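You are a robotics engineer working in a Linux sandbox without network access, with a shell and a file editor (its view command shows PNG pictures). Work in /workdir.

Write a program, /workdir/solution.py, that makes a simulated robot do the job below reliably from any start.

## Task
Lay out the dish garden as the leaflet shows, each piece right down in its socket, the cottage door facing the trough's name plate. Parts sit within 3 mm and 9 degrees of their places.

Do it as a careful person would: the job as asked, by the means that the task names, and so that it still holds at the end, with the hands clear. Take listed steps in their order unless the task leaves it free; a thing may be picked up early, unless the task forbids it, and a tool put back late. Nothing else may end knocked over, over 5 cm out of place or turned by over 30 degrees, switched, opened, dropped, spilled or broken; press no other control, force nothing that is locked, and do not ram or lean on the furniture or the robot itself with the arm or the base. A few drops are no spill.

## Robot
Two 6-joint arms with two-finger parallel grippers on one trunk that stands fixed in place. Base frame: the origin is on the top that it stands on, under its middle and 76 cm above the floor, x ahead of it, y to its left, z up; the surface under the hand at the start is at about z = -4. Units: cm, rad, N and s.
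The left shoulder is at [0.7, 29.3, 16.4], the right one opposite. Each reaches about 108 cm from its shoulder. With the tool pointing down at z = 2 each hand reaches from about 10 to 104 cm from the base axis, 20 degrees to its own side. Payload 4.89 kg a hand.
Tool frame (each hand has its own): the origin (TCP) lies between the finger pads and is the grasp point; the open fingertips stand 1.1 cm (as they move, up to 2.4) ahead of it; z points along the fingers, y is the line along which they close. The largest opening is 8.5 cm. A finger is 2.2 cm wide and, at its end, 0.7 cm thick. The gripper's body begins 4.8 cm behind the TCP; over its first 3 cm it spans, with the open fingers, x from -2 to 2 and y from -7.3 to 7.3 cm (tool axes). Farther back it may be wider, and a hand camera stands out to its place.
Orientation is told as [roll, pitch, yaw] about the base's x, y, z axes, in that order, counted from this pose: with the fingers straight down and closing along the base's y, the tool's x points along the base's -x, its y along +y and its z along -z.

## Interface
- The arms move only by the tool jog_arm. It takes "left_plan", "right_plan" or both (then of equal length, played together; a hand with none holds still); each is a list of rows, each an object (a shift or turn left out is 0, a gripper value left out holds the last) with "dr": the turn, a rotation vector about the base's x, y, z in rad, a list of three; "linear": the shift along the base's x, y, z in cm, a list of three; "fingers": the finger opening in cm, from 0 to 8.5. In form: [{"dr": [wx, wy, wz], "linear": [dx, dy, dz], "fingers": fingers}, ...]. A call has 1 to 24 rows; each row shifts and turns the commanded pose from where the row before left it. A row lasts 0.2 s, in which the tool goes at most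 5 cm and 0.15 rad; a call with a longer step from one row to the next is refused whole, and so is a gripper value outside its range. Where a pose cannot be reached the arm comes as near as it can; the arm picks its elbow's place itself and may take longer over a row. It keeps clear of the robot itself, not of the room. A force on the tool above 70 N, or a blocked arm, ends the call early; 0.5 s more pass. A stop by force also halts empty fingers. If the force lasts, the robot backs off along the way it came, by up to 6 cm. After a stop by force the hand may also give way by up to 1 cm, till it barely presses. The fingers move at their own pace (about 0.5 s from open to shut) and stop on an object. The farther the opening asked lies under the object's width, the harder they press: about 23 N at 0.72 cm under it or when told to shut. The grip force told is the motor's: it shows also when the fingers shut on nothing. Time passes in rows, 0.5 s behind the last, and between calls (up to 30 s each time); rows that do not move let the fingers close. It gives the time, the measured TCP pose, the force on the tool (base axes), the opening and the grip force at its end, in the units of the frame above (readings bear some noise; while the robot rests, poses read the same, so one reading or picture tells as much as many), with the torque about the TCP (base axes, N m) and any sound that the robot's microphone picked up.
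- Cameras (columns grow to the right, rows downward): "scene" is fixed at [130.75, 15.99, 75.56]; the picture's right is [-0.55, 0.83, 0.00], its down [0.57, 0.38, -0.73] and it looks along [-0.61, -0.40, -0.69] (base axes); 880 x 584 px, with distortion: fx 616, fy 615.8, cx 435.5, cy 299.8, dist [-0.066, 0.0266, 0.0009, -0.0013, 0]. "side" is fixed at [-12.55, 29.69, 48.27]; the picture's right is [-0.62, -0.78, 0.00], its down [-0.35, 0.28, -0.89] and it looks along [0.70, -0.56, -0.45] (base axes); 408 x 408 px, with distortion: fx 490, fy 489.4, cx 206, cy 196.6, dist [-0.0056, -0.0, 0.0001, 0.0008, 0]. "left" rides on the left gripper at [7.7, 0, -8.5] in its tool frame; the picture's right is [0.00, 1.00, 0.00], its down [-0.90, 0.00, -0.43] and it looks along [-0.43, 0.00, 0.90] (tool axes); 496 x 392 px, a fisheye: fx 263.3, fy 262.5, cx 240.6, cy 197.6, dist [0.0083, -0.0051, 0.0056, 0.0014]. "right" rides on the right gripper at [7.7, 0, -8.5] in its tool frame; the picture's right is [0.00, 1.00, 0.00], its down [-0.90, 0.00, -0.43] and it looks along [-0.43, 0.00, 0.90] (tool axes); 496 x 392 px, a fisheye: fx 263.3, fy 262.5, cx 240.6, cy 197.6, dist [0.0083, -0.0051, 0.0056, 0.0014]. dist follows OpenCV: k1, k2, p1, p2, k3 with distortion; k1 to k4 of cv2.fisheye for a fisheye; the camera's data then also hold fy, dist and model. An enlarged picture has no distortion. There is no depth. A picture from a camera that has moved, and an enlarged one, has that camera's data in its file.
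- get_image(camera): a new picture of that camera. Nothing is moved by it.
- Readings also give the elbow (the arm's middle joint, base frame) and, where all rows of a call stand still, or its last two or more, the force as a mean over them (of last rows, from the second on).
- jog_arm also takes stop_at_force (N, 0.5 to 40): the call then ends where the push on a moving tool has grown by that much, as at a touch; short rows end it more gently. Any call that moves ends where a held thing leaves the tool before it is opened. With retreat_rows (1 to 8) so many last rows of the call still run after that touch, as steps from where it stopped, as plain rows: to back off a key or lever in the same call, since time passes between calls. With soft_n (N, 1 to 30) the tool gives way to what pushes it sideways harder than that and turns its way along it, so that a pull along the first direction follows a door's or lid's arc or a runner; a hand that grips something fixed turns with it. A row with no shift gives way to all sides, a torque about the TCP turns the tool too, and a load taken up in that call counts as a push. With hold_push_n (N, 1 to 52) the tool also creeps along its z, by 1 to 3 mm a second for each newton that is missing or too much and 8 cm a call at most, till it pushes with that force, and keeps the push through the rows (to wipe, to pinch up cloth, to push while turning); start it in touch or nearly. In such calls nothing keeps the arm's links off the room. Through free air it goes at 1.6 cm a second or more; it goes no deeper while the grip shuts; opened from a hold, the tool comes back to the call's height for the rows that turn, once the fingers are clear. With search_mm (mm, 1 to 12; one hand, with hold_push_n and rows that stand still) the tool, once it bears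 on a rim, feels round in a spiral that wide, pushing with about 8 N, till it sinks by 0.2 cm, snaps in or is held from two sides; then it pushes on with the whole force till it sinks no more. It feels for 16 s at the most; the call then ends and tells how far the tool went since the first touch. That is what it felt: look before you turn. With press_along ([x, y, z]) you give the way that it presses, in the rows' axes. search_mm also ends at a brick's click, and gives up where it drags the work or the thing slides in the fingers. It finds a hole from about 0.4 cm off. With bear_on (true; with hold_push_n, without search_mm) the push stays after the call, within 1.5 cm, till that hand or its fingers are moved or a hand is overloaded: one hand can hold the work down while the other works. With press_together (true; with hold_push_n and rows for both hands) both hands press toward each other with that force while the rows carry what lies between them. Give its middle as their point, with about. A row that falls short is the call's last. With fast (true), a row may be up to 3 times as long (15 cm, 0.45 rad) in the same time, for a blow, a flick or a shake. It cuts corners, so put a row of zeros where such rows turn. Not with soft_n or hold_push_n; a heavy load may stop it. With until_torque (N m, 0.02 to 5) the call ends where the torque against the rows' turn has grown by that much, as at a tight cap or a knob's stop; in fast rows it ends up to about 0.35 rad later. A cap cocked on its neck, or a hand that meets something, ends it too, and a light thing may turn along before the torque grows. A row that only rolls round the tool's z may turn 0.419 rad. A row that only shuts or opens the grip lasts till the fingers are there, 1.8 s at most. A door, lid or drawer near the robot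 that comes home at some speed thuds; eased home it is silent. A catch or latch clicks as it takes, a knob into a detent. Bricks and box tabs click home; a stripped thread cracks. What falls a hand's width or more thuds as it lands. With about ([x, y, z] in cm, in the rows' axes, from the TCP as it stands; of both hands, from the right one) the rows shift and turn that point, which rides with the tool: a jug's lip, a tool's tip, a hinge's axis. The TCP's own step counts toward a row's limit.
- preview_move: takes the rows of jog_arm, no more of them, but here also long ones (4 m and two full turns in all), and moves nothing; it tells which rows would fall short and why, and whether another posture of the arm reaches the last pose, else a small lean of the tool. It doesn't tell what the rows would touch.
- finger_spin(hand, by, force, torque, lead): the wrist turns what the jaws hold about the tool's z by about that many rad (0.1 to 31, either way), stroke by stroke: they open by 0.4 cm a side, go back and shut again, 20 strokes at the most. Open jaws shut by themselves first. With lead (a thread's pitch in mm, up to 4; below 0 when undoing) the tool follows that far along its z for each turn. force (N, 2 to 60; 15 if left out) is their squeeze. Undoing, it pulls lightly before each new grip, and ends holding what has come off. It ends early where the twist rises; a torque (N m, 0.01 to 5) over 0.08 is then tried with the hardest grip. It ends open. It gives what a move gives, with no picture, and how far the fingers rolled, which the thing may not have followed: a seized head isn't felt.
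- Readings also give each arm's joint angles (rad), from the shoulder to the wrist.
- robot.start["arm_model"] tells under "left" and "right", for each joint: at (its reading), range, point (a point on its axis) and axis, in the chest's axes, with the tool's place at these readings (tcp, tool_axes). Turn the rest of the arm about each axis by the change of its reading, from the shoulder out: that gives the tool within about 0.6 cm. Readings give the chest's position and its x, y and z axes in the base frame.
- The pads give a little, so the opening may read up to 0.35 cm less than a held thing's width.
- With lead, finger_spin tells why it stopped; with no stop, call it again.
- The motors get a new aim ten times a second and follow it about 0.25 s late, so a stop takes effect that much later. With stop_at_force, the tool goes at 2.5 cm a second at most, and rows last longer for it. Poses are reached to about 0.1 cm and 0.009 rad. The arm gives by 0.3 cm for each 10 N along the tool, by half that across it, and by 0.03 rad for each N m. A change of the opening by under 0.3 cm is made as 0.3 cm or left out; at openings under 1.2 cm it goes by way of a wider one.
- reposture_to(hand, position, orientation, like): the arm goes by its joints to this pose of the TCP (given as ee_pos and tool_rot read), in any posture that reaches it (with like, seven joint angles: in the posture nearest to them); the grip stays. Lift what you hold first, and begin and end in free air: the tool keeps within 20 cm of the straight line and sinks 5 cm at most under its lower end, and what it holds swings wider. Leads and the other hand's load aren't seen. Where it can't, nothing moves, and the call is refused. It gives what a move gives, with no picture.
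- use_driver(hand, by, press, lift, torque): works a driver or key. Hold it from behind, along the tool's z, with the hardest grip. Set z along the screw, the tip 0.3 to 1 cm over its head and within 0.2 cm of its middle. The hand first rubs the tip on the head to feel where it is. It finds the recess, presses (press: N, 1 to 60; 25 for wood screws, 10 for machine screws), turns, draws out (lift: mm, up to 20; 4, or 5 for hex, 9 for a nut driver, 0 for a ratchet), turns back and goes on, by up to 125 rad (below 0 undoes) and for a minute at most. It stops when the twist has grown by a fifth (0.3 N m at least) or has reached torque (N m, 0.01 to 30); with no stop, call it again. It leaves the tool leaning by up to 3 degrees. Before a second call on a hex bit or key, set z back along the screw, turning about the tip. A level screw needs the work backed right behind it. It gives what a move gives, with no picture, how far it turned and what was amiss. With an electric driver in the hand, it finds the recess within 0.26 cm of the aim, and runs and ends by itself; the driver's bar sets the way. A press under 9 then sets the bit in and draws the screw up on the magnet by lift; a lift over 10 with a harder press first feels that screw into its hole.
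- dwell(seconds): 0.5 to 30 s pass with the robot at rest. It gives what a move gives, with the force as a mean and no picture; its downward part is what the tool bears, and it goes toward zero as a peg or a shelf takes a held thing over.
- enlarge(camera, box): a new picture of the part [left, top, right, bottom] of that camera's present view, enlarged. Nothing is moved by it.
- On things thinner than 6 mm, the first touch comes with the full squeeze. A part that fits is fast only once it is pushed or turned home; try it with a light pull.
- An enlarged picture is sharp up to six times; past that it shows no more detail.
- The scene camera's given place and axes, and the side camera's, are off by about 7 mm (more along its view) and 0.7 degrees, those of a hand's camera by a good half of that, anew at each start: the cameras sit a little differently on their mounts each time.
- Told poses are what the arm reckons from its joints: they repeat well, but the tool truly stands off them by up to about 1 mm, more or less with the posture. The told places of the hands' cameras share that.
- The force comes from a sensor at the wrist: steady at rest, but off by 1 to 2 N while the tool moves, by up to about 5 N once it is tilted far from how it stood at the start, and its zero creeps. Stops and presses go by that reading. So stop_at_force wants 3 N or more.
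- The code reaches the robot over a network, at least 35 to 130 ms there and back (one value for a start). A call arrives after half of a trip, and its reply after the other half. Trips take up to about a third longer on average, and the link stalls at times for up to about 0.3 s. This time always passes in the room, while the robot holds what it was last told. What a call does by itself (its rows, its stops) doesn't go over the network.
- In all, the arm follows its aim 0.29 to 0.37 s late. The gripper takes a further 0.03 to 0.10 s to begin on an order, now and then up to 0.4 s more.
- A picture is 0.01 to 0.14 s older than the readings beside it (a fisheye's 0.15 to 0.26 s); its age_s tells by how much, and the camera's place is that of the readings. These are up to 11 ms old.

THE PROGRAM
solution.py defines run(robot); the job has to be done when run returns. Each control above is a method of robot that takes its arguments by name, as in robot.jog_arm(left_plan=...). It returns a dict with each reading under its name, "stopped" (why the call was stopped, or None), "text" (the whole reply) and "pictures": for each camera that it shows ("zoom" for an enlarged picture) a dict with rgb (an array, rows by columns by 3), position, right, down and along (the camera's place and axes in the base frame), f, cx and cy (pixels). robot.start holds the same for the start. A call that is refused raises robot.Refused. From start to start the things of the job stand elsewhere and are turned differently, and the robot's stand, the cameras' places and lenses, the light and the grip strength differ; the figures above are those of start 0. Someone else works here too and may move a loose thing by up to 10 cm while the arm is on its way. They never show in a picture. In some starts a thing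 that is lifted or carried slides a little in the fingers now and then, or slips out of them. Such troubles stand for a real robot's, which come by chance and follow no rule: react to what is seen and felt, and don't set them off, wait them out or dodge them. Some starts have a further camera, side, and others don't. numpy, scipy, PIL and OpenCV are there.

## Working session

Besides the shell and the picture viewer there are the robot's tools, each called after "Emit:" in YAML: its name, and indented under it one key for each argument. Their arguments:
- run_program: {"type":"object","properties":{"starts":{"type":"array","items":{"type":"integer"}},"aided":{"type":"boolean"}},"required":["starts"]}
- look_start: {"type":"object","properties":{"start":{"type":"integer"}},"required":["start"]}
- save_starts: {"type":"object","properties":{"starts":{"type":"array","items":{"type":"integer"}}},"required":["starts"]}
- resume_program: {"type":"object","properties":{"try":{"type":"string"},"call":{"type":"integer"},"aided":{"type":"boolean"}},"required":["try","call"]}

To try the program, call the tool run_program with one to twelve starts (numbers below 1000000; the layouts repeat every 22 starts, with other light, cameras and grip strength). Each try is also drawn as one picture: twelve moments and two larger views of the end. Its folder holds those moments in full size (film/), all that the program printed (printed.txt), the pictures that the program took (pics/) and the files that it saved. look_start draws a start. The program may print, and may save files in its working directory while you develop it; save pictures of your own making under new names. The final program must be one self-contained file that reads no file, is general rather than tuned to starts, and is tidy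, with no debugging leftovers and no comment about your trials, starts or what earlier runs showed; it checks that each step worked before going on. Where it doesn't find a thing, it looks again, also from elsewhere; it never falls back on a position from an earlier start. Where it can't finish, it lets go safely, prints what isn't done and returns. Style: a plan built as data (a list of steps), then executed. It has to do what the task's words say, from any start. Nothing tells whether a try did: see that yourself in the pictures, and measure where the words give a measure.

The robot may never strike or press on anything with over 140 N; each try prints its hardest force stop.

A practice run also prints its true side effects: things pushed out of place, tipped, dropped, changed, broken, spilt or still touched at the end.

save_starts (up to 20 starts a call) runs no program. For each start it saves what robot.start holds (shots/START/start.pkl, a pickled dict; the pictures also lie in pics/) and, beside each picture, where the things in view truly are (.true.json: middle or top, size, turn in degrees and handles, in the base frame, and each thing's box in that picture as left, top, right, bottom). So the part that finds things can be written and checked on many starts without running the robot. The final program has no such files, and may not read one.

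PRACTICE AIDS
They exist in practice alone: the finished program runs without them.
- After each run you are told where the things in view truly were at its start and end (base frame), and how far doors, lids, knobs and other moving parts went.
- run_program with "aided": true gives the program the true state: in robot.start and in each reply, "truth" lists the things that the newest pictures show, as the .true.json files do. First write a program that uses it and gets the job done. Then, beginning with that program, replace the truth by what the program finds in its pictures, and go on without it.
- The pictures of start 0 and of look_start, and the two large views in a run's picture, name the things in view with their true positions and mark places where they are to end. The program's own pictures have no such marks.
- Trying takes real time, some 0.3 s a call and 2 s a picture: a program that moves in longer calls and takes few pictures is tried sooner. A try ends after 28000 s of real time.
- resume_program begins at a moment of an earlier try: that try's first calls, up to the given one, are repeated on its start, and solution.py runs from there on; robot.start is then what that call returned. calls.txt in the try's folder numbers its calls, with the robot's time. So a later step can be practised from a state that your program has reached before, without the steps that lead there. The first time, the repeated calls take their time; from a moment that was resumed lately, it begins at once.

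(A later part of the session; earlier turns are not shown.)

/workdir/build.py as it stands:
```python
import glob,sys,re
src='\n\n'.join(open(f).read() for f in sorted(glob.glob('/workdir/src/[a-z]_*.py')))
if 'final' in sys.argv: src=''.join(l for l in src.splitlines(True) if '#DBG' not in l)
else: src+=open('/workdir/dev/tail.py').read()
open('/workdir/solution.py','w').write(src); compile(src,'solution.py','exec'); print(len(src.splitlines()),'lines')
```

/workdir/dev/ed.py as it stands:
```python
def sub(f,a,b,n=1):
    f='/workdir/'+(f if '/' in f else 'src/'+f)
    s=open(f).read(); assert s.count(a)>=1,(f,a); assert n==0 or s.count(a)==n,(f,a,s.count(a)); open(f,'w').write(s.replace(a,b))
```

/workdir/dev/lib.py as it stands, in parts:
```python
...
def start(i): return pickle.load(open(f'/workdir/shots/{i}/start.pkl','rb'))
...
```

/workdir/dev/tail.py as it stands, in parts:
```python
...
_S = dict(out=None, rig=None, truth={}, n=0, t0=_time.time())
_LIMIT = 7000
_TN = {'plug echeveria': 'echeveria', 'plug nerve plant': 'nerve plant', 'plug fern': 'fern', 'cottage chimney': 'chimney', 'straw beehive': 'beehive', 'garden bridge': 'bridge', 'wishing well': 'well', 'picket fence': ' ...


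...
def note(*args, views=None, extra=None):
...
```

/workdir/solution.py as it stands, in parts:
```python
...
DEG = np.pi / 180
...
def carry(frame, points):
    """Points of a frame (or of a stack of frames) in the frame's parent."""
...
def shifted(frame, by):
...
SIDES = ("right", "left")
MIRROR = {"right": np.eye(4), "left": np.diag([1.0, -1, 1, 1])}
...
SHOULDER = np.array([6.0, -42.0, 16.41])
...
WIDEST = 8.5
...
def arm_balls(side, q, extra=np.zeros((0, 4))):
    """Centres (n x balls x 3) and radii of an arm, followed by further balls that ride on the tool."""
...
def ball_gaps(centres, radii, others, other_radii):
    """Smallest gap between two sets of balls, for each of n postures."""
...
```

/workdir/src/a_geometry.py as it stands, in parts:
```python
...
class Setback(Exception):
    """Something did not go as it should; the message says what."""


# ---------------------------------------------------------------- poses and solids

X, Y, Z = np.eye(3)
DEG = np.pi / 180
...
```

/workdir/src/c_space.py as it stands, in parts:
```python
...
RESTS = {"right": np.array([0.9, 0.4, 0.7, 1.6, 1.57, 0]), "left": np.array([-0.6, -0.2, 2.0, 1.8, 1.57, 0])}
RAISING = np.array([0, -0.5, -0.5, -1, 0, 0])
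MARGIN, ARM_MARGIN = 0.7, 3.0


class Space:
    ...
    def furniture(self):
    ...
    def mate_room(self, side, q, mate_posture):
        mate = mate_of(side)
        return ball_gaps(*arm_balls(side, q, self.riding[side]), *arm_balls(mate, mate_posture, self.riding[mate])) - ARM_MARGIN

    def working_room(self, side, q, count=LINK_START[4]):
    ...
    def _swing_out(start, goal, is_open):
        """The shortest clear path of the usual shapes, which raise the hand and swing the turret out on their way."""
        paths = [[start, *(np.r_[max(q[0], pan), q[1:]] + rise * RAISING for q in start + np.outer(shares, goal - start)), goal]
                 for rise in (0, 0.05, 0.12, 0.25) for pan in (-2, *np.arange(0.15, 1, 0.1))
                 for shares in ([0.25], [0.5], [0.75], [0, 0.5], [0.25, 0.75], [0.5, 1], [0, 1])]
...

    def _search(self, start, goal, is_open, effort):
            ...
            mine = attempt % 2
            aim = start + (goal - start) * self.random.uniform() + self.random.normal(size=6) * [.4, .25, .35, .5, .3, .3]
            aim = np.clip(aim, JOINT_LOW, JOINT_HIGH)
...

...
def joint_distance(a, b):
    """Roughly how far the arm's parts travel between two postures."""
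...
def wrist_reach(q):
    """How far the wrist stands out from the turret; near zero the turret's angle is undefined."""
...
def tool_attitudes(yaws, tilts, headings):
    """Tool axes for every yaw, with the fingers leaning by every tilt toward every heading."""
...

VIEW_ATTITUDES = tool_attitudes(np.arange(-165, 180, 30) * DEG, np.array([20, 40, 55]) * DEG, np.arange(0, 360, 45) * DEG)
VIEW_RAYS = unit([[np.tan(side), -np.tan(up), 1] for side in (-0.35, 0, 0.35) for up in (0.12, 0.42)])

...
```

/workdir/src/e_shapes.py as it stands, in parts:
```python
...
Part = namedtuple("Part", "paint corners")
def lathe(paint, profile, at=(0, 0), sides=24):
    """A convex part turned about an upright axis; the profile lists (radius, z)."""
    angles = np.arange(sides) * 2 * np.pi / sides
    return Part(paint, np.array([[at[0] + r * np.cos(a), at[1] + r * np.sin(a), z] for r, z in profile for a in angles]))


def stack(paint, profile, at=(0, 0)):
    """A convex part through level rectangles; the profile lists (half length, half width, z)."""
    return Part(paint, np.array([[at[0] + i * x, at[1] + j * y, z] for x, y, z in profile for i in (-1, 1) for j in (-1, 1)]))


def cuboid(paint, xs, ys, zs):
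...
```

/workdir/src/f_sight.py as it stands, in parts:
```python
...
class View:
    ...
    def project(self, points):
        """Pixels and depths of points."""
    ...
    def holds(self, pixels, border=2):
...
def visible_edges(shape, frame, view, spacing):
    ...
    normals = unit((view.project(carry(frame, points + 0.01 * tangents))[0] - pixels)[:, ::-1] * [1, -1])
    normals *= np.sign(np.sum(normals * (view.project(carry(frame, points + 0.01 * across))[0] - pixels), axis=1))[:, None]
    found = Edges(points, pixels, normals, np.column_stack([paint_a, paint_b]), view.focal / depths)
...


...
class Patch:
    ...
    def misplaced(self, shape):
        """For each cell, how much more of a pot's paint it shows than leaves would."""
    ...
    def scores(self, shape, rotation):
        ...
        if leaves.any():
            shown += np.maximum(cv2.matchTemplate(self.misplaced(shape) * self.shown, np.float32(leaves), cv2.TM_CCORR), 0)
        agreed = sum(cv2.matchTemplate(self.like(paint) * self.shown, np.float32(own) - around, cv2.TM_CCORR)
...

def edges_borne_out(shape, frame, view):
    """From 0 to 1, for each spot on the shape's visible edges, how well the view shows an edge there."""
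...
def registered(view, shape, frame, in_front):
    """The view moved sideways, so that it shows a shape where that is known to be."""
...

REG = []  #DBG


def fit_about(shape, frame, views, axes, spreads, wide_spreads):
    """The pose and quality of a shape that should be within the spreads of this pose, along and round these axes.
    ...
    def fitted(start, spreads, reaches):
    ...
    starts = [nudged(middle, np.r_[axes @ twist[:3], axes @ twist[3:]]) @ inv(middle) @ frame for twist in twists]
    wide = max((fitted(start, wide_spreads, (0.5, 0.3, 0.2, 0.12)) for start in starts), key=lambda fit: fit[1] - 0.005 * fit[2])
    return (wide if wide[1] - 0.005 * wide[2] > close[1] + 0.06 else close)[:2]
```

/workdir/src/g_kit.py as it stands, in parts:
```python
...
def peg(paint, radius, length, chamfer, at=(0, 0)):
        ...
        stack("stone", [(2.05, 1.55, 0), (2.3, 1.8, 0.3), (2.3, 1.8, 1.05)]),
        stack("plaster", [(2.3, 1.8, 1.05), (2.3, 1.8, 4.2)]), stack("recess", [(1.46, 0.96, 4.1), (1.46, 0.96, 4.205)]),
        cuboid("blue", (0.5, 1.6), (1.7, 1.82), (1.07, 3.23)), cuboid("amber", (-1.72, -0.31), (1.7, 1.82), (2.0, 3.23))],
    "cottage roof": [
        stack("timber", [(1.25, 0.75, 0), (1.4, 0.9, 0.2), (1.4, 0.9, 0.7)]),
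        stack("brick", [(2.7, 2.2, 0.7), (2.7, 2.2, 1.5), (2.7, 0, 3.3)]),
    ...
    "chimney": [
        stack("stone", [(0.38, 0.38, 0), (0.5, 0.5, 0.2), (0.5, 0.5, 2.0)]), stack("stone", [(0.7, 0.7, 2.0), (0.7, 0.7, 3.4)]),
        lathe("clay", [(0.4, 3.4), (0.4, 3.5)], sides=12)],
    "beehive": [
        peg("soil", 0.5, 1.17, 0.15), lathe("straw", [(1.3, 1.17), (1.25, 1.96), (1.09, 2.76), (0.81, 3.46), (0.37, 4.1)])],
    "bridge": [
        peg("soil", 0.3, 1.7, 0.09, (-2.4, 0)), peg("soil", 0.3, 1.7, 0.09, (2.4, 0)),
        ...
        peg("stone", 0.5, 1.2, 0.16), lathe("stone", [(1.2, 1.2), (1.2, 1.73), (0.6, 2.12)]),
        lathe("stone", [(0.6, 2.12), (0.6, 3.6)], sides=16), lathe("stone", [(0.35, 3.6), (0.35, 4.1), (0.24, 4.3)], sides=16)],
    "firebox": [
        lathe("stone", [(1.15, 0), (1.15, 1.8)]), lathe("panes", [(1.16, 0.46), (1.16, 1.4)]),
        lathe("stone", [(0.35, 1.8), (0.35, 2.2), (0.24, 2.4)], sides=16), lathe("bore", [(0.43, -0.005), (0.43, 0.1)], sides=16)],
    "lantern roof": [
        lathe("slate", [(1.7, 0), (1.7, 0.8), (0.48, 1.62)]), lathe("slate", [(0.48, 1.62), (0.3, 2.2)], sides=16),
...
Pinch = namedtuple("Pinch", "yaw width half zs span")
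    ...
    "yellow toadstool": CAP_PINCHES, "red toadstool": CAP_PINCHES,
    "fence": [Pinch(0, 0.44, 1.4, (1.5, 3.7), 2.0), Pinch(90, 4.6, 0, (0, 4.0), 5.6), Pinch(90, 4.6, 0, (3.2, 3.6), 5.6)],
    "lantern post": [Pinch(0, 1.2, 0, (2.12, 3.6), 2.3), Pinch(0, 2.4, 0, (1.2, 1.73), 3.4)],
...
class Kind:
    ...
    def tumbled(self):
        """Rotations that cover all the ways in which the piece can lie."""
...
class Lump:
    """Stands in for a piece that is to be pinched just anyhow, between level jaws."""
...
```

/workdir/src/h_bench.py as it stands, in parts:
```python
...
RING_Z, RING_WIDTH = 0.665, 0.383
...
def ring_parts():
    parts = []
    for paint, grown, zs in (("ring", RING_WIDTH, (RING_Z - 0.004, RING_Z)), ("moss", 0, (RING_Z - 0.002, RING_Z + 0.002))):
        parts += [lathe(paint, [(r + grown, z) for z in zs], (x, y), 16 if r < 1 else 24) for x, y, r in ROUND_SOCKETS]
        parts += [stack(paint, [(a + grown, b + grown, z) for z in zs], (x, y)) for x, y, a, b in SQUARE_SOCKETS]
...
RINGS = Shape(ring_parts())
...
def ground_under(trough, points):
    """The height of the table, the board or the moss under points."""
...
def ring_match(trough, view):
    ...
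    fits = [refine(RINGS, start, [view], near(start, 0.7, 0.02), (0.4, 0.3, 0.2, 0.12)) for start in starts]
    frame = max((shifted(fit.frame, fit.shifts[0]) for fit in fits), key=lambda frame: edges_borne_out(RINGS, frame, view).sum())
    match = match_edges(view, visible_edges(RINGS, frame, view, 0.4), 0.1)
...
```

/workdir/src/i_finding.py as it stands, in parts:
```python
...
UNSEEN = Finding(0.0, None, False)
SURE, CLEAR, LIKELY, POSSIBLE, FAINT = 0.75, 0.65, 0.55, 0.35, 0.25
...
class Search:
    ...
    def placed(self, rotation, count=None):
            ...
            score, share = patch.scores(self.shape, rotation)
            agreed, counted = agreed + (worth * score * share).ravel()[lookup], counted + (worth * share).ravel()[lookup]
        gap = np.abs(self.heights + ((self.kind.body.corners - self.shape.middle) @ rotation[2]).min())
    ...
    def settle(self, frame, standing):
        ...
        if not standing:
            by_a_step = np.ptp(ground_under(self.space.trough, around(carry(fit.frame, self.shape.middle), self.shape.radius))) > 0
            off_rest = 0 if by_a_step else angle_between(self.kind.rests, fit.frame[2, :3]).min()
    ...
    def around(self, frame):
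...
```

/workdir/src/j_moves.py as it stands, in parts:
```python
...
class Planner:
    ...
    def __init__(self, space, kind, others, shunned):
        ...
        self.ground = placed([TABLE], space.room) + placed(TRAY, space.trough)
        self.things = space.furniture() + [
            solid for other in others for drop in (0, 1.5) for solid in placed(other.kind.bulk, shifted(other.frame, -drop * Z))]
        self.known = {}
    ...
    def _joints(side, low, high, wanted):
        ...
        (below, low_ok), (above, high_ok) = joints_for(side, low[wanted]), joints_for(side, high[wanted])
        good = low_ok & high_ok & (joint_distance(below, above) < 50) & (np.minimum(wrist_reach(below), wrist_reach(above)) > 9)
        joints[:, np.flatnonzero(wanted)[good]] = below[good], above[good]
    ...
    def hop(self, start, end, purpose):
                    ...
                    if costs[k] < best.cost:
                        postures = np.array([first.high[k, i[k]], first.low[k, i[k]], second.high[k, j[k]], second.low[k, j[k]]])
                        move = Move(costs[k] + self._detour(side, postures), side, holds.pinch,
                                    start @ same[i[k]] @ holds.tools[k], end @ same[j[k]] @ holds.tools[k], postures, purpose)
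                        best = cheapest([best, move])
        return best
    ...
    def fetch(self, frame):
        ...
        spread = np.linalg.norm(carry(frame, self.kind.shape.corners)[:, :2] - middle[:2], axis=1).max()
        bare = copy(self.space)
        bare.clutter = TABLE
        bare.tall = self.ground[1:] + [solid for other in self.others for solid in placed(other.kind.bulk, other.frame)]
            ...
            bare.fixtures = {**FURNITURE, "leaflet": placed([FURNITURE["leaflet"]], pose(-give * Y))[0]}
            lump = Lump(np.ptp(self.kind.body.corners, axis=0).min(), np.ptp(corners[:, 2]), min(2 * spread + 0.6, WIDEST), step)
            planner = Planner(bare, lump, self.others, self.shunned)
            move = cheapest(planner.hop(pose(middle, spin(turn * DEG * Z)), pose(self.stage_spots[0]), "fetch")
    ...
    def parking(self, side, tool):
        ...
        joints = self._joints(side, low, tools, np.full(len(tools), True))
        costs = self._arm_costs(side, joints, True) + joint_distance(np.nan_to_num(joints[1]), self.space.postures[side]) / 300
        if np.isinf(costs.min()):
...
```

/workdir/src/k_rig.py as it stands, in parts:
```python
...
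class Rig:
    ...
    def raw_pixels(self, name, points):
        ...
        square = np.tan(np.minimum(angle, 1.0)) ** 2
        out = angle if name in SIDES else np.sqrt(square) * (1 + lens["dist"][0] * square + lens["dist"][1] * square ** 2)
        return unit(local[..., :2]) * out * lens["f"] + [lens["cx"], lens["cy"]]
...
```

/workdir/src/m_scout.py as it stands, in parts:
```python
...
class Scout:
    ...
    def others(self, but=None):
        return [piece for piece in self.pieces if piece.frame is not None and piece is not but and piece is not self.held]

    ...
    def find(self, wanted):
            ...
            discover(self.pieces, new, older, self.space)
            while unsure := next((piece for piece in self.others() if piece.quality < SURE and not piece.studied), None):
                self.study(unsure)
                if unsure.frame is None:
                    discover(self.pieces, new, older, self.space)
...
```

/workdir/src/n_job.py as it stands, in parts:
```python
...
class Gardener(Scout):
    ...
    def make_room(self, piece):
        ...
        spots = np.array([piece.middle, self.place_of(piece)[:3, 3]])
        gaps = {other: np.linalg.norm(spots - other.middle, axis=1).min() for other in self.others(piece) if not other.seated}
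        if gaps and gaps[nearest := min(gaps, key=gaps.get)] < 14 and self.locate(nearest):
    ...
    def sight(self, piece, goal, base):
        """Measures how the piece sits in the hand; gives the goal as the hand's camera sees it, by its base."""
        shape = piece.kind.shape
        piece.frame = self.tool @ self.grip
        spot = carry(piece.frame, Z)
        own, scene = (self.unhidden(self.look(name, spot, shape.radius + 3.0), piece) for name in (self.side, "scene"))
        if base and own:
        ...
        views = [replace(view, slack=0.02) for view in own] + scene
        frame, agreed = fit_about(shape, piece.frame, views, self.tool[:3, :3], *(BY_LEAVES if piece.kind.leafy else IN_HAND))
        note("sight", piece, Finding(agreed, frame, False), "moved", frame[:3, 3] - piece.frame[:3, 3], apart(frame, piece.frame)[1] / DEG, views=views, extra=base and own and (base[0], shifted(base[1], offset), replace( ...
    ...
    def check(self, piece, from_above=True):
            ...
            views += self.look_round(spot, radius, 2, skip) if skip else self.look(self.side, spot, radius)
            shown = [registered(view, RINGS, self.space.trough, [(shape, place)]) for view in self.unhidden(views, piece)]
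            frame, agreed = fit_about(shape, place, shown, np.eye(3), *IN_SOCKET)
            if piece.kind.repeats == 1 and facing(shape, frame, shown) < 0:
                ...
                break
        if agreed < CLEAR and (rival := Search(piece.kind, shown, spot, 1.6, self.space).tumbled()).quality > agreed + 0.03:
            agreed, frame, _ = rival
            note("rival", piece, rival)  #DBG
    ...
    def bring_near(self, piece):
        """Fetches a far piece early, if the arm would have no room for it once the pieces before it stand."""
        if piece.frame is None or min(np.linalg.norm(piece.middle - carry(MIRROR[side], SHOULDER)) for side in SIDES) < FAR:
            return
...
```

```bash
cd /workdir; cat > /tmp/e1.py <<'E'
import sys; sys.path.insert(0,'/workdir/dev')
from ed import sub
sub('c_space.py','''        return ball_gaps(*arm_balls(side, q, self.riding[side]), *arm_balls(mate, mate_posture, self.riding[mate])) - ARM_MARGIN
''','''        own, other = arm_balls(side, q, self.riding[side]), arm_balls(mate, mate_posture, self.riding[mate])
        return ball_gaps(*own, *other) - ARM_MARGIN
''')
sub('c_space.py','''        paths = [[start, *(np.r_[max(q[0], pan), q[1:]] + rise * RAISING for q in start + np.outer(shares, goal - start)), goal]
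''','''        def waypoints(shares, pan, rise):
            return [np.r_[max(q[0], pan), q[1:]] + rise * RAISING for q in start + np.outer(shares, goal - start)]

        paths = [[start, *waypoints(shares, pan, rise), goal]
''')
sub('c_space.py','''self.random.normal(size=6) * [.4, .25, .35, .5, .3, .3]''','''self.random.normal(size=6) * SCATTER''')
sub('c_space.py','''RAISING = np.array([0, -0.5, -0.5, -1, 0, 0])
''','''RAISING = np.array([0, -0.5, -0.5, -1, 0, 0])
SCATTER = np.array([0.4, 0.25, 0.35, 0.5, 0.3, 0.3])
''')
sub('c_space.py','''VIEW_ATTITUDES = tool_attitudes(np.arange(-165, 180, 30) * DEG, np.array([20, 40, 55]) * DEG, np.arange(0, 360, 45) * DEG)''',
'''VIEW_ATTITUDES = tool_attitudes(np.radians(range(-165, 180, 30)), np.radians([20, 40, 55]), np.radians(range(0, 360, 45)))'''.replace('''tool_attitudes(np.radians(range(-165, 180, 30)), np.radians([20, 40, 55]), np.radians(range(0, 360, 45)))''','''tool_attitudes(np.arange(-165, 180, 30) * DEG, np.array([20, 40, 55]) * DEG,
                                np.arange(0, 360, 45) * DEG)'''))
sub('e_shapes.py','''    return Part(paint, np.array([[at[0] + r * np.cos(a), at[1] + r * np.sin(a), z] for r, z in profile for a in angles]))''',
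'''    corners = [[at[0] + r * np.cos(a), at[1] + r * np.sin(a), z] for r, z in profile for a in angles]
    return Part(paint, np.array(corners))''')
sub('e_shapes.py','''    return Part(paint, np.array([[at[0] + i * x, at[1] + j * y, z] for x, y, z in profile for i in (-1, 1) for j in (-1, 1)]))''',
'''    corners = [[at[0] + i * x, at[1] + j * y, z] for x, y, z in profile for i in (-1, 1) for j in (-1, 1)]
    return Part(paint, np.array(corners))''')
sub('f_sight.py','''    normals *= np.sign(np.sum(normals * (view.project(carry(frame, points + 0.01 * across))[0] - pixels), axis=1))[:, None]''',
'''    sideways = view.project(carry(frame, points + 0.01 * across))[0] - pixels
    normals *= np.sign(np.sum(normals * sideways, axis=1))[:, None]''')
sub('f_sight.py','''            shown += np.maximum(cv2.matchTemplate(self.misplaced(shape) * self.shown, np.float32(leaves), cv2.TM_CCORR), 0)''',
'''            misplaced = cv2.matchTemplate(self.misplaced(shape) * self.shown, np.float32(leaves), cv2.TM_CCORR)
            shown += np.maximum(misplaced, 0)''')
sub('f_sight.py','''    wide = max((fitted(start, wide_spreads, (0.5, 0.3, 0.2, 0.12)) for start in starts), key=lambda fit: fit[1] - 0.005 * fit[2])''',
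'''    fits = [fitted(start, wide_spreads, (0.5, 0.3, 0.2, 0.12)) for start in starts]
    wide = max(fits, key=lambda fit: fit[1] - 0.005 * fit[2])''')
sub('f_sight.py','''REG = []  #DBG


''','')
sub('dev/tail.py','''_LIMIT = 7000
''','''_LIMIT = 7000
REG = []
''')
sub('g_kit.py','''        stack("plaster", [(2.3, 1.8, 1.05), (2.3, 1.8, 4.2)]), stack("recess", [(1.46, 0.96, 4.1), (1.46, 0.96, 4.205)]),
        cuboid("blue", (0.5, 1.6), (1.7, 1.82), (1.07, 3.23)), cuboid(''','''        stack("plaster", [(2.3, 1.8, 1.05), (2.3, 1.8, 4.2)]),
        stack("recess", [(1.46, 0.96, 4.1), (1.46, 0.96, 4.205)]),
        cuboid("blue", (0.5, 1.6), (1.7, 1.82), (1.07, 3.23)),
        cuboid(''')
sub('g_kit.py','''(0.5, 0.5, 2.0)]), stack("stone"''','''(0.5, 0.5, 2.0)]),
        stack("stone"''')
sub('g_kit.py','''peg("soil", 0.5, 1.17, 0.15), lathe(''','''peg("soil", 0.5, 1.17, 0.15),
        lathe(''')
sub('g_kit.py','''(0.6, 3.6)], sides=16), lathe(''','''(0.6, 3.6)], sides=16),
        lathe(''')
sub('g_kit.py','''(0.24, 2.4)], sides=16), lathe(''','''(0.24, 2.4)], sides=16),
        lathe(''')
sub('g_kit.py','''[Pinch(0, 0.44, 1.4, (1.5, 3.7), 2.0), Pinch(90, 4.6, 0, (0, 4.0), 5.6), Pinch(90, 4.6, 0, (3.2, 3.6), 5.6)]''',
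'''[Pinch(0, 0.44, 1.4, (1.5, 3.7), 2.0)] + [Pinch(90, 4.6, 0, zs, 5.6) for zs in ((0, 4.0), (3.2, 3.6))]''')
sub('h_bench.py','''    for paint, grown, zs in (("ring", RING_WIDTH, (RING_Z - 0.004, RING_Z)), ("moss", 0, (RING_Z - 0.002, RING_Z + 0.002))):
''','''    for paint, grown, top in (("ring", RING_WIDTH, RING_Z), ("moss", 0, RING_Z + 0.002)):
        zs = top - 0.004, top
''')
sub('h_bench.py','''    frame = max((shifted(fit.frame, fit.shifts[0]) for fit in fits), key=lambda frame: edges_borne_out(RINGS, frame, view).sum())''',
'''    frames = [shifted(fit.frame, fit.shifts[0]) for fit in fits]
    frame = max(frames, key=lambda frame: edges_borne_out(RINGS, frame, view).sum())''')
sub('i_finding.py','''            agreed, counted = agreed + (worth * score * share).ravel()[lookup], counted + (worth * share).ravel()[lookup]''',
'''            agreed += (worth * score * share).ravel()[lookup]
            counted += (worth * share).ravel()[lookup]''')
sub('i_finding.py','''            by_a_step = np.ptp(ground_under(self.space.trough, around(carry(fit.frame, self.shape.middle), self.shape.radius))) > 0''',
'''            reach = around(carry(fit.frame, self.shape.middle), self.shape.radius)
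            by_a_step = np.ptp(ground_under(self.space.trough, reach)) > 0''')
sub('j_moves.py','''        self.things = space.furniture() + [
            solid for other in others for drop in (0, 1.5) for solid in placed(other.kind.bulk, shifted(other.frame, -drop * Z))]''',
'''        self.things = space.furniture() + [solid for other in others for drop in (0, 1.5)
                                           for solid in placed(other.kind.bulk, shifted(other.frame, -drop * Z))]''')
sub('j_moves.py','''        good = low_ok & high_ok & (joint_distance(below, above) < 50) & (np.minimum(wrist_reach(below), wrist_reach(above)) > 9)''',
'''        steady = (joint_distance(below, above) < 50) & (np.minimum(wrist_reach(below), wrist_reach(above)) > 9)
        good = low_ok & high_ok & steady''')
sub('j_moves.py','''                        postures = np.array([first.high[k, i[k]], first.low[k, i[k]], second.high[k, j[k]], second.low[k, j[k]]])
                        move = Move(costs[k] + self._detour(side, postures), side, holds.pinch,
                                    start @ same[i[k]] @ holds.tools[k], end @ same[j[k]] @ holds.tools[k], postures, purpose)
                        best = cheapest([best, move])''',
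'''                        a, b = (k, i[k]), (k, j[k])
                        postures = np.array([first.high[a], first.low[a], second.high[b], second.low[b]])
                        take, put = start @ same[i[k]] @ holds.tools[k], end @ same[j[k]] @ holds.tools[k]
                        cost = costs[k] + self._detour(side, postures)
                        best = cheapest([best, Move(cost, side, holds.pinch, take, put, postures, purpose)])''')
sub('j_moves.py','''        bare = copy(self.space)
        bare.clutter''','''        size = np.ptp(self.kind.body.corners, axis=0).min(), np.ptp(corners[:, 2]), min(2 * spread + 0.6, WIDEST)
        bare = copy(self.space)
        bare.clutter''')
sub('j_moves.py','''            lump = Lump(np.ptp(self.kind.body.corners, axis=0).min(), np.ptp(corners[:, 2]), min(2 * spread + 0.6, WIDEST), step)
            planner = Planner(bare, lump, self.others, self.shunned)''','''            planner = Planner(bare, Lump(*size, step), self.others, self.shunned)''')
sub('j_moves.py','''        costs = self._arm_costs(side, joints, True) + joint_distance(np.nan_to_num(joints[1]), self.space.postures[side]) / 300''',
'''        travel = joint_distance(np.nan_to_num(joints[1]), self.space.postures[side])
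        costs = self._arm_costs(side, joints, True) + travel / 300''')
sub('k_rig.py','''        out = angle if name in SIDES else np.sqrt(square) * (1 + lens["dist"][0] * square + lens["dist"][1] * square ** 2)''',
'''        k1, k2 = lens["dist"][:2]
        out = angle if name in SIDES else np.sqrt(square) * (1 + k1 * square + k2 * square ** 2)''')
sub('m_scout.py','''        return [piece for piece in self.pieces if piece.frame is not None and piece is not but and piece is not self.held]''',
'''        return [piece for piece in self.pieces if piece.frame is not None and piece not in (but, self.held)]''')
sub('m_scout.py','''            while unsure := next((piece for piece in self.others() if piece.quality < SURE and not piece.studied), None):
                self.study(unsure)
                if unsure.frame is None:''','''            while unsure := [piece for piece in self.others() if piece.quality < SURE and not piece.studied]:
                self.study(unsure[0])
                if unsure[0].frame is None:''')
sub('m_scout.py','''        shape = piece.kind.shape
        views = self.unhidden([view for name in (self.side, "scene") for view in self.look(name, piece.middle, shape.radius + 2)], piece)
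''','''        shape = piece.kind.shape
        views = [view for name in (self.side, "scene") for view in self.look(name, piece.middle, shape.radius + 2)]
        views = self.unhidden(views, piece)
''')
sub('n_job.py','''        gaps = {other: np.linalg.norm(spots - other.middle, axis=1).min() for other in self.others(piece) if not other.seated}''',
'''        loose = [other for other in self.others(piece) if not other.seated]
        gaps = {other: np.linalg.norm(spots - other.middle, axis=1).min() for other in loose}''')
sub('n_job.py','''        frame, agreed = fit_about(shape, piece.frame, views, self.tool[:3, :3], *(BY_LEAVES if piece.kind.leafy else IN_HAND))''',
'''        spreads = BY_LEAVES if piece.kind.leafy else IN_HAND
        frame, agreed = fit_about(shape, piece.frame, views, self.tool[:3, :3], *spreads)''')
sub('n_job.py','''            shown = [registered(view, RINGS, self.space.trough, [(shape, place)]) for view in self.unhidden(views, piece)]''',
'''            shown = [registered(view, RINGS, self.space.trough, [(shape, place)])
                     for view in self.unhidden(views, piece)]''')
sub('n_job.py','''        if agreed < CLEAR and (rival := Search(piece.kind, shown, spot, 1.6, self.space).tumbled()).quality > agreed + 0.03:
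''','''        rival = Search(piece.kind, shown, spot, 1.6, self.space).tumbled() if agreed < CLEAR else UNSEEN
        if rival.quality > agreed + 0.03:
''')
sub('n_job.py','''        if piece.frame is None or min(np.linalg.norm(piece.middle - carry(MIRROR[side], SHOULDER)) for side in SIDES) < FAR:''',
'''        shoulders = [carry(MIRROR[side], SHOULDER) for side in SIDES]
        if piece.frame is None or np.linalg.norm(piece.middle - shoulders, axis=1).min() < FAR:''')
E
python /tmp/e1.py; python build.py final; awk 'length>120{print FILENAME": "FNR": "length": "$0}' solution.py; sed -n 205,226p src/n_job.py; sed -n 285,312p src/n_job.py; python -m pyflakes solution.py; python -m pycodestyle --max-line-length=120 solution.py | head
```

```text
2449 lines
        slipped = self.held and not self.is_holding()
        with suppress(Setback):
            self.let_go(max(rig.opening(side), self.squeeze + 1.0) + 1.0)
        piece.standing = piece.studied = False
        if slipped and np.linalg.norm((piece.frame - self.place_of(piece))[:2, 3]) < 1.0:
            self.check(piece)
        elif slipped:
            piece.lost(np.r_[piece.middle[:2], ground_under(self.space.trough, piece.middle) + 1.5])

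    def handle(self, piece, goal):
        """Takes a piece to a goal or a step nearer to it; with no goal, to the open table."""
        move, self.inspected = None, False
        try:
            move = self.approach(piece, goal)
            if move:
                self.carry_out(piece, move)
        except Setback as setback:
            note("SETBACK", piece, setback)  #DBG
            print(f"{piece.kind.name}: {setback}")
            piece.shunned += [move] if move else []
            self.recover(piece)



# ---------------------------------------------------------------- the job

def make_plan(pieces):
    """The steps of the job, each a method of the gardener with its arguments."""
    seating = [(Gardener.seat, piece) for piece in pieces]
    return [(Gardener.find_the_pieces,), *[(Gardener.bring_near, piece) for piece in pieces], *seating,
            *[(Gardener.inspect,), *seating] * 2, (Gardener.rest,)]


def run(robot):
    gardener = Gardener(robot)
    try:
        gardener.find_the_trough()
    except Setback as setback:
        print(f"Not done: nothing is laid out, because {setback}")
        return
    for action, *arguments in make_plan(gardener.pieces):
        try:
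            action(gardener, *arguments)
        except Setback as setback:
            note("STEP SETBACK", action.__name__, setback)  #DBG
            print(f"{action.__name__.replace('_', ' ')}: {setback}")
    left = [piece.kind.name for piece in gardener.pieces if not piece.seated]
    print("Not done: " + ", ".join(left) if left else "Every piece was seen to sit in its place.")
python3.13: No module named pyflakes
python3.13: No module named pycodestyle
```

```bash
cd /workdir; cat > /tmp/e2.py <<'E'
import sys; sys.path.insert(0,'/workdir/dev')
from ed import sub
sub('a_geometry.py','''    """Something did not go as it should; the message says what."""
''','''    """Something did not go as it should; the message says what."""


# A fit or a search can break down on a picture that shows too little; that is met like any other setback.
TROUBLES = (Setback, ArithmeticError, LookupError, ValueError, cv2.error)
''')
sub('n_job.py','''        except Setback as setback:
            note("SETBACK", piece, setback)  #DBG
            print(f"{piece.kind.name}: {setback}")''','''        except TROUBLES as trouble:
            note("SETBACK", piece, trouble, "" if isinstance(trouble, Setback) else _tb.format_exc())  #DBG
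            print(f"{piece.kind.name}: {trouble}")''')
sub('n_job.py','''    except Setback as setback:
        print(f"Not done: nothing is laid out, because {setback}")''','''    except TROUBLES as trouble:
        note("START SETBACK", trouble, _tb.format_exc())  #DBG
        print(f"Not done: nothing is laid out, because {trouble}")''')
sub('n_job.py','''        except Setback as setback:
            note("STEP SETBACK", action.__name__, setback)  #DBG
            print(f"{action.__name__.replace('_', ' ')}: {setback}")''','''        except TROUBLES as trouble:
            note("STEP SETBACK", action.__name__, trouble, "" if isinstance(trouble, Setback) else _tb.format_exc())  #DBG
            print(f"{action.__name__.replace('_', ' ')}: {trouble}")''')
E
python /tmp/e2.py; tail -c 200 src/n_job.py | od -c | tail -3; python build.py final; python - <<'E'
import re
s=open('/workdir/solution.py').read()
print([s[:m.start()].count('\n') for m in re.finditer(r'\n\n\n\n',s)], repr(s[-20:]))
E
python build.py; (time python dev/t36.py 6 19) 2>&1 | tail -40 | cut -c1-160
```

```text
0000260       t   o       s   i   t       i   n       i   t   s       p
0000300   l   a   c   e   .   "   )  \n
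0000310
2453 lines
[] 'sit in its place.")\n'
2579 lines
6 nerve plant   [ 12. -20.] t0 r w2.4 c7.8 20/20 stage 0 room -0.1  carry n3 len 51/50 top 10 2+1s
6 cottage roof  [-41. -18.] t0 r w5.4 c2.7 20/20  room 0.1  carry n4 len 102/51 top 10 1+1s
6 fence         [-39.   2.] t0 r w0.4 c2.1 0/0  room 1.0  carry n4 len 76/50 top 14 1+0s
6    NONE firebox [ 29.5  -14.83  -2.8 ] 0 14s
6 cpu 36 detours 11
19 fern          [ 26. -20.] t0 r w2.4 c3.5 50/50  room -0.6  carry n4 len 27/27 top 10 5+0s
19 cottage       [-40. -21.] t0 r w3.6 c2.4 30/30  room 0.2  carry n4 len 104/51 top 13 1+1s
19 cottage roof  [-48. -21.] t0 r w5.4 c4.3 50/50  room 1.0  carry n3 len 72/59 top 12 9+0s
19 chimney       [-27. -11.] t0 r w1.4 c2.5 0/0  room 1.3  carry n4 len 104/35 top 13 2+1s
19 fence         [-39.   2.] t0 r w0.4 c2.1 0/0  room 1.0  carry n4 len 76/50 top 14 1+0s
19 firebox       [29. -9.] t0 r w2.3 c2.8 33/32 fetch 0 room -0.1  carry n3 len 54/53 top 11 10+0s
19 cpu 52 detours 14

real	1m29.482s
user	1m18.637s
sys	0m10.759s
```

```bash
cd /workdir; cat dev/t33.py | head -40; (time python dev/t33.py 0 3) 2>&1 | tail -12 | cut -c1-200
```

```text
exec(open('/workdir/dev/lib.py').read())
cal=pickle.load(open('dev/cal3.pkl','rb'))
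def report(P,T,tag,t0):
    out=[]
    for p in P:
        e=true_err(p.kind,p.frame,T)
        if e is None: out.append(f'{p.kind.name}:NONE')
        elif np.linalg.norm(e[0])>1.6: out.append(f'{p.kind.name}:FALSE q{Q[id(p)]:.2f} {(p.middle-TT[:3,3]).round(0)}')
        elif np.linalg.norm(e[0])>.5 or abs(e[1]-e[2])>6: out.append(f'{p.kind.name}:rough q{Q[id(p)]:.2f} {e[1]}/{e[2]}{"S" if p.standing else ""}')
    print(tag,f'{time.time()-t0:.0f}s',out,flush=True)
Q={}
def note(*a,**k):
    if a[0]=='found': Q[id(a[1])]=a[2].quality
for i in (0,17,3,21,14,5):
    TT,L=logviews(i,cal); t0=time.time(); P=new_pieces()
    discover(P,[e['view'] for e in L[:3]],[],space_at(TT)); report(P,truth(i),i,t0)
for i,run in ((1,'013_start1'),(6,'013_start6')):
    f=sorted(glob.glob(f'runs/{run}/n*_confirm.pkl'))[0]; d=load_note(run,int(f.split('/')[-1][1:4])); TT=d['trough']
    cam=[v.camera for v in d['vs'] if v.camera.name=='scene'][0]
    bl=fixed(TT,TT)+[b for s in SIDES for b in arm_blockers(s,RESTS[s],tool_at(s,RESTS[s])[0],8.5,False)]
    ns=sorted(int(f[-12:-9]) for f in glob.glob(f'runs/{run}/pics/*_zoom.png')); k=next(k for k in range(len(ns)) if ns[k+2]==ns[k]+2)
    vs=[pic_view(run,n,cam,bl) for n in ns[k:k+3]]
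    t0=time.time(); P=new_pieces(); discover(P,vs,[],space_at(TT)); report(P,truth(i),i,t0)
0 9s ['nerve plant:rough q0.49 12.7/0', 'fern:rough q0.71 94.2/85']
17 17s ['yellow toadstool:FALSE q0.79 [-36.  14.  -2.]']
3 21s ['cottage roof:rough q0.79 0.1/11S']
21 23s ['nerve plant:rough q0.34 24.6/0', 'fern:rough q0.50 76.8/85', 'bridge:rough q0.83 13.5/15']
14 22s ['cottage:rough q0.82 89.9/90']
5 26s ['firebox:FALSE q0.51 [14.  9. -1.]']
1 13s ['chimney:FALSE q0.57 [14.  9. -1.]']
6 9s []

real	2m21.590s
user	2m20.302s
sys	0m1.103s
```

```bash
cd /workdir; rm -rf snap/src_09; cp -r src snap/src_09; python build.py; df -h /workdir | tail -1; du -sh runs
```

```text
2579 lines
/dev/vda        252G  6.6G   75G   9% /
4.9G	runs
```

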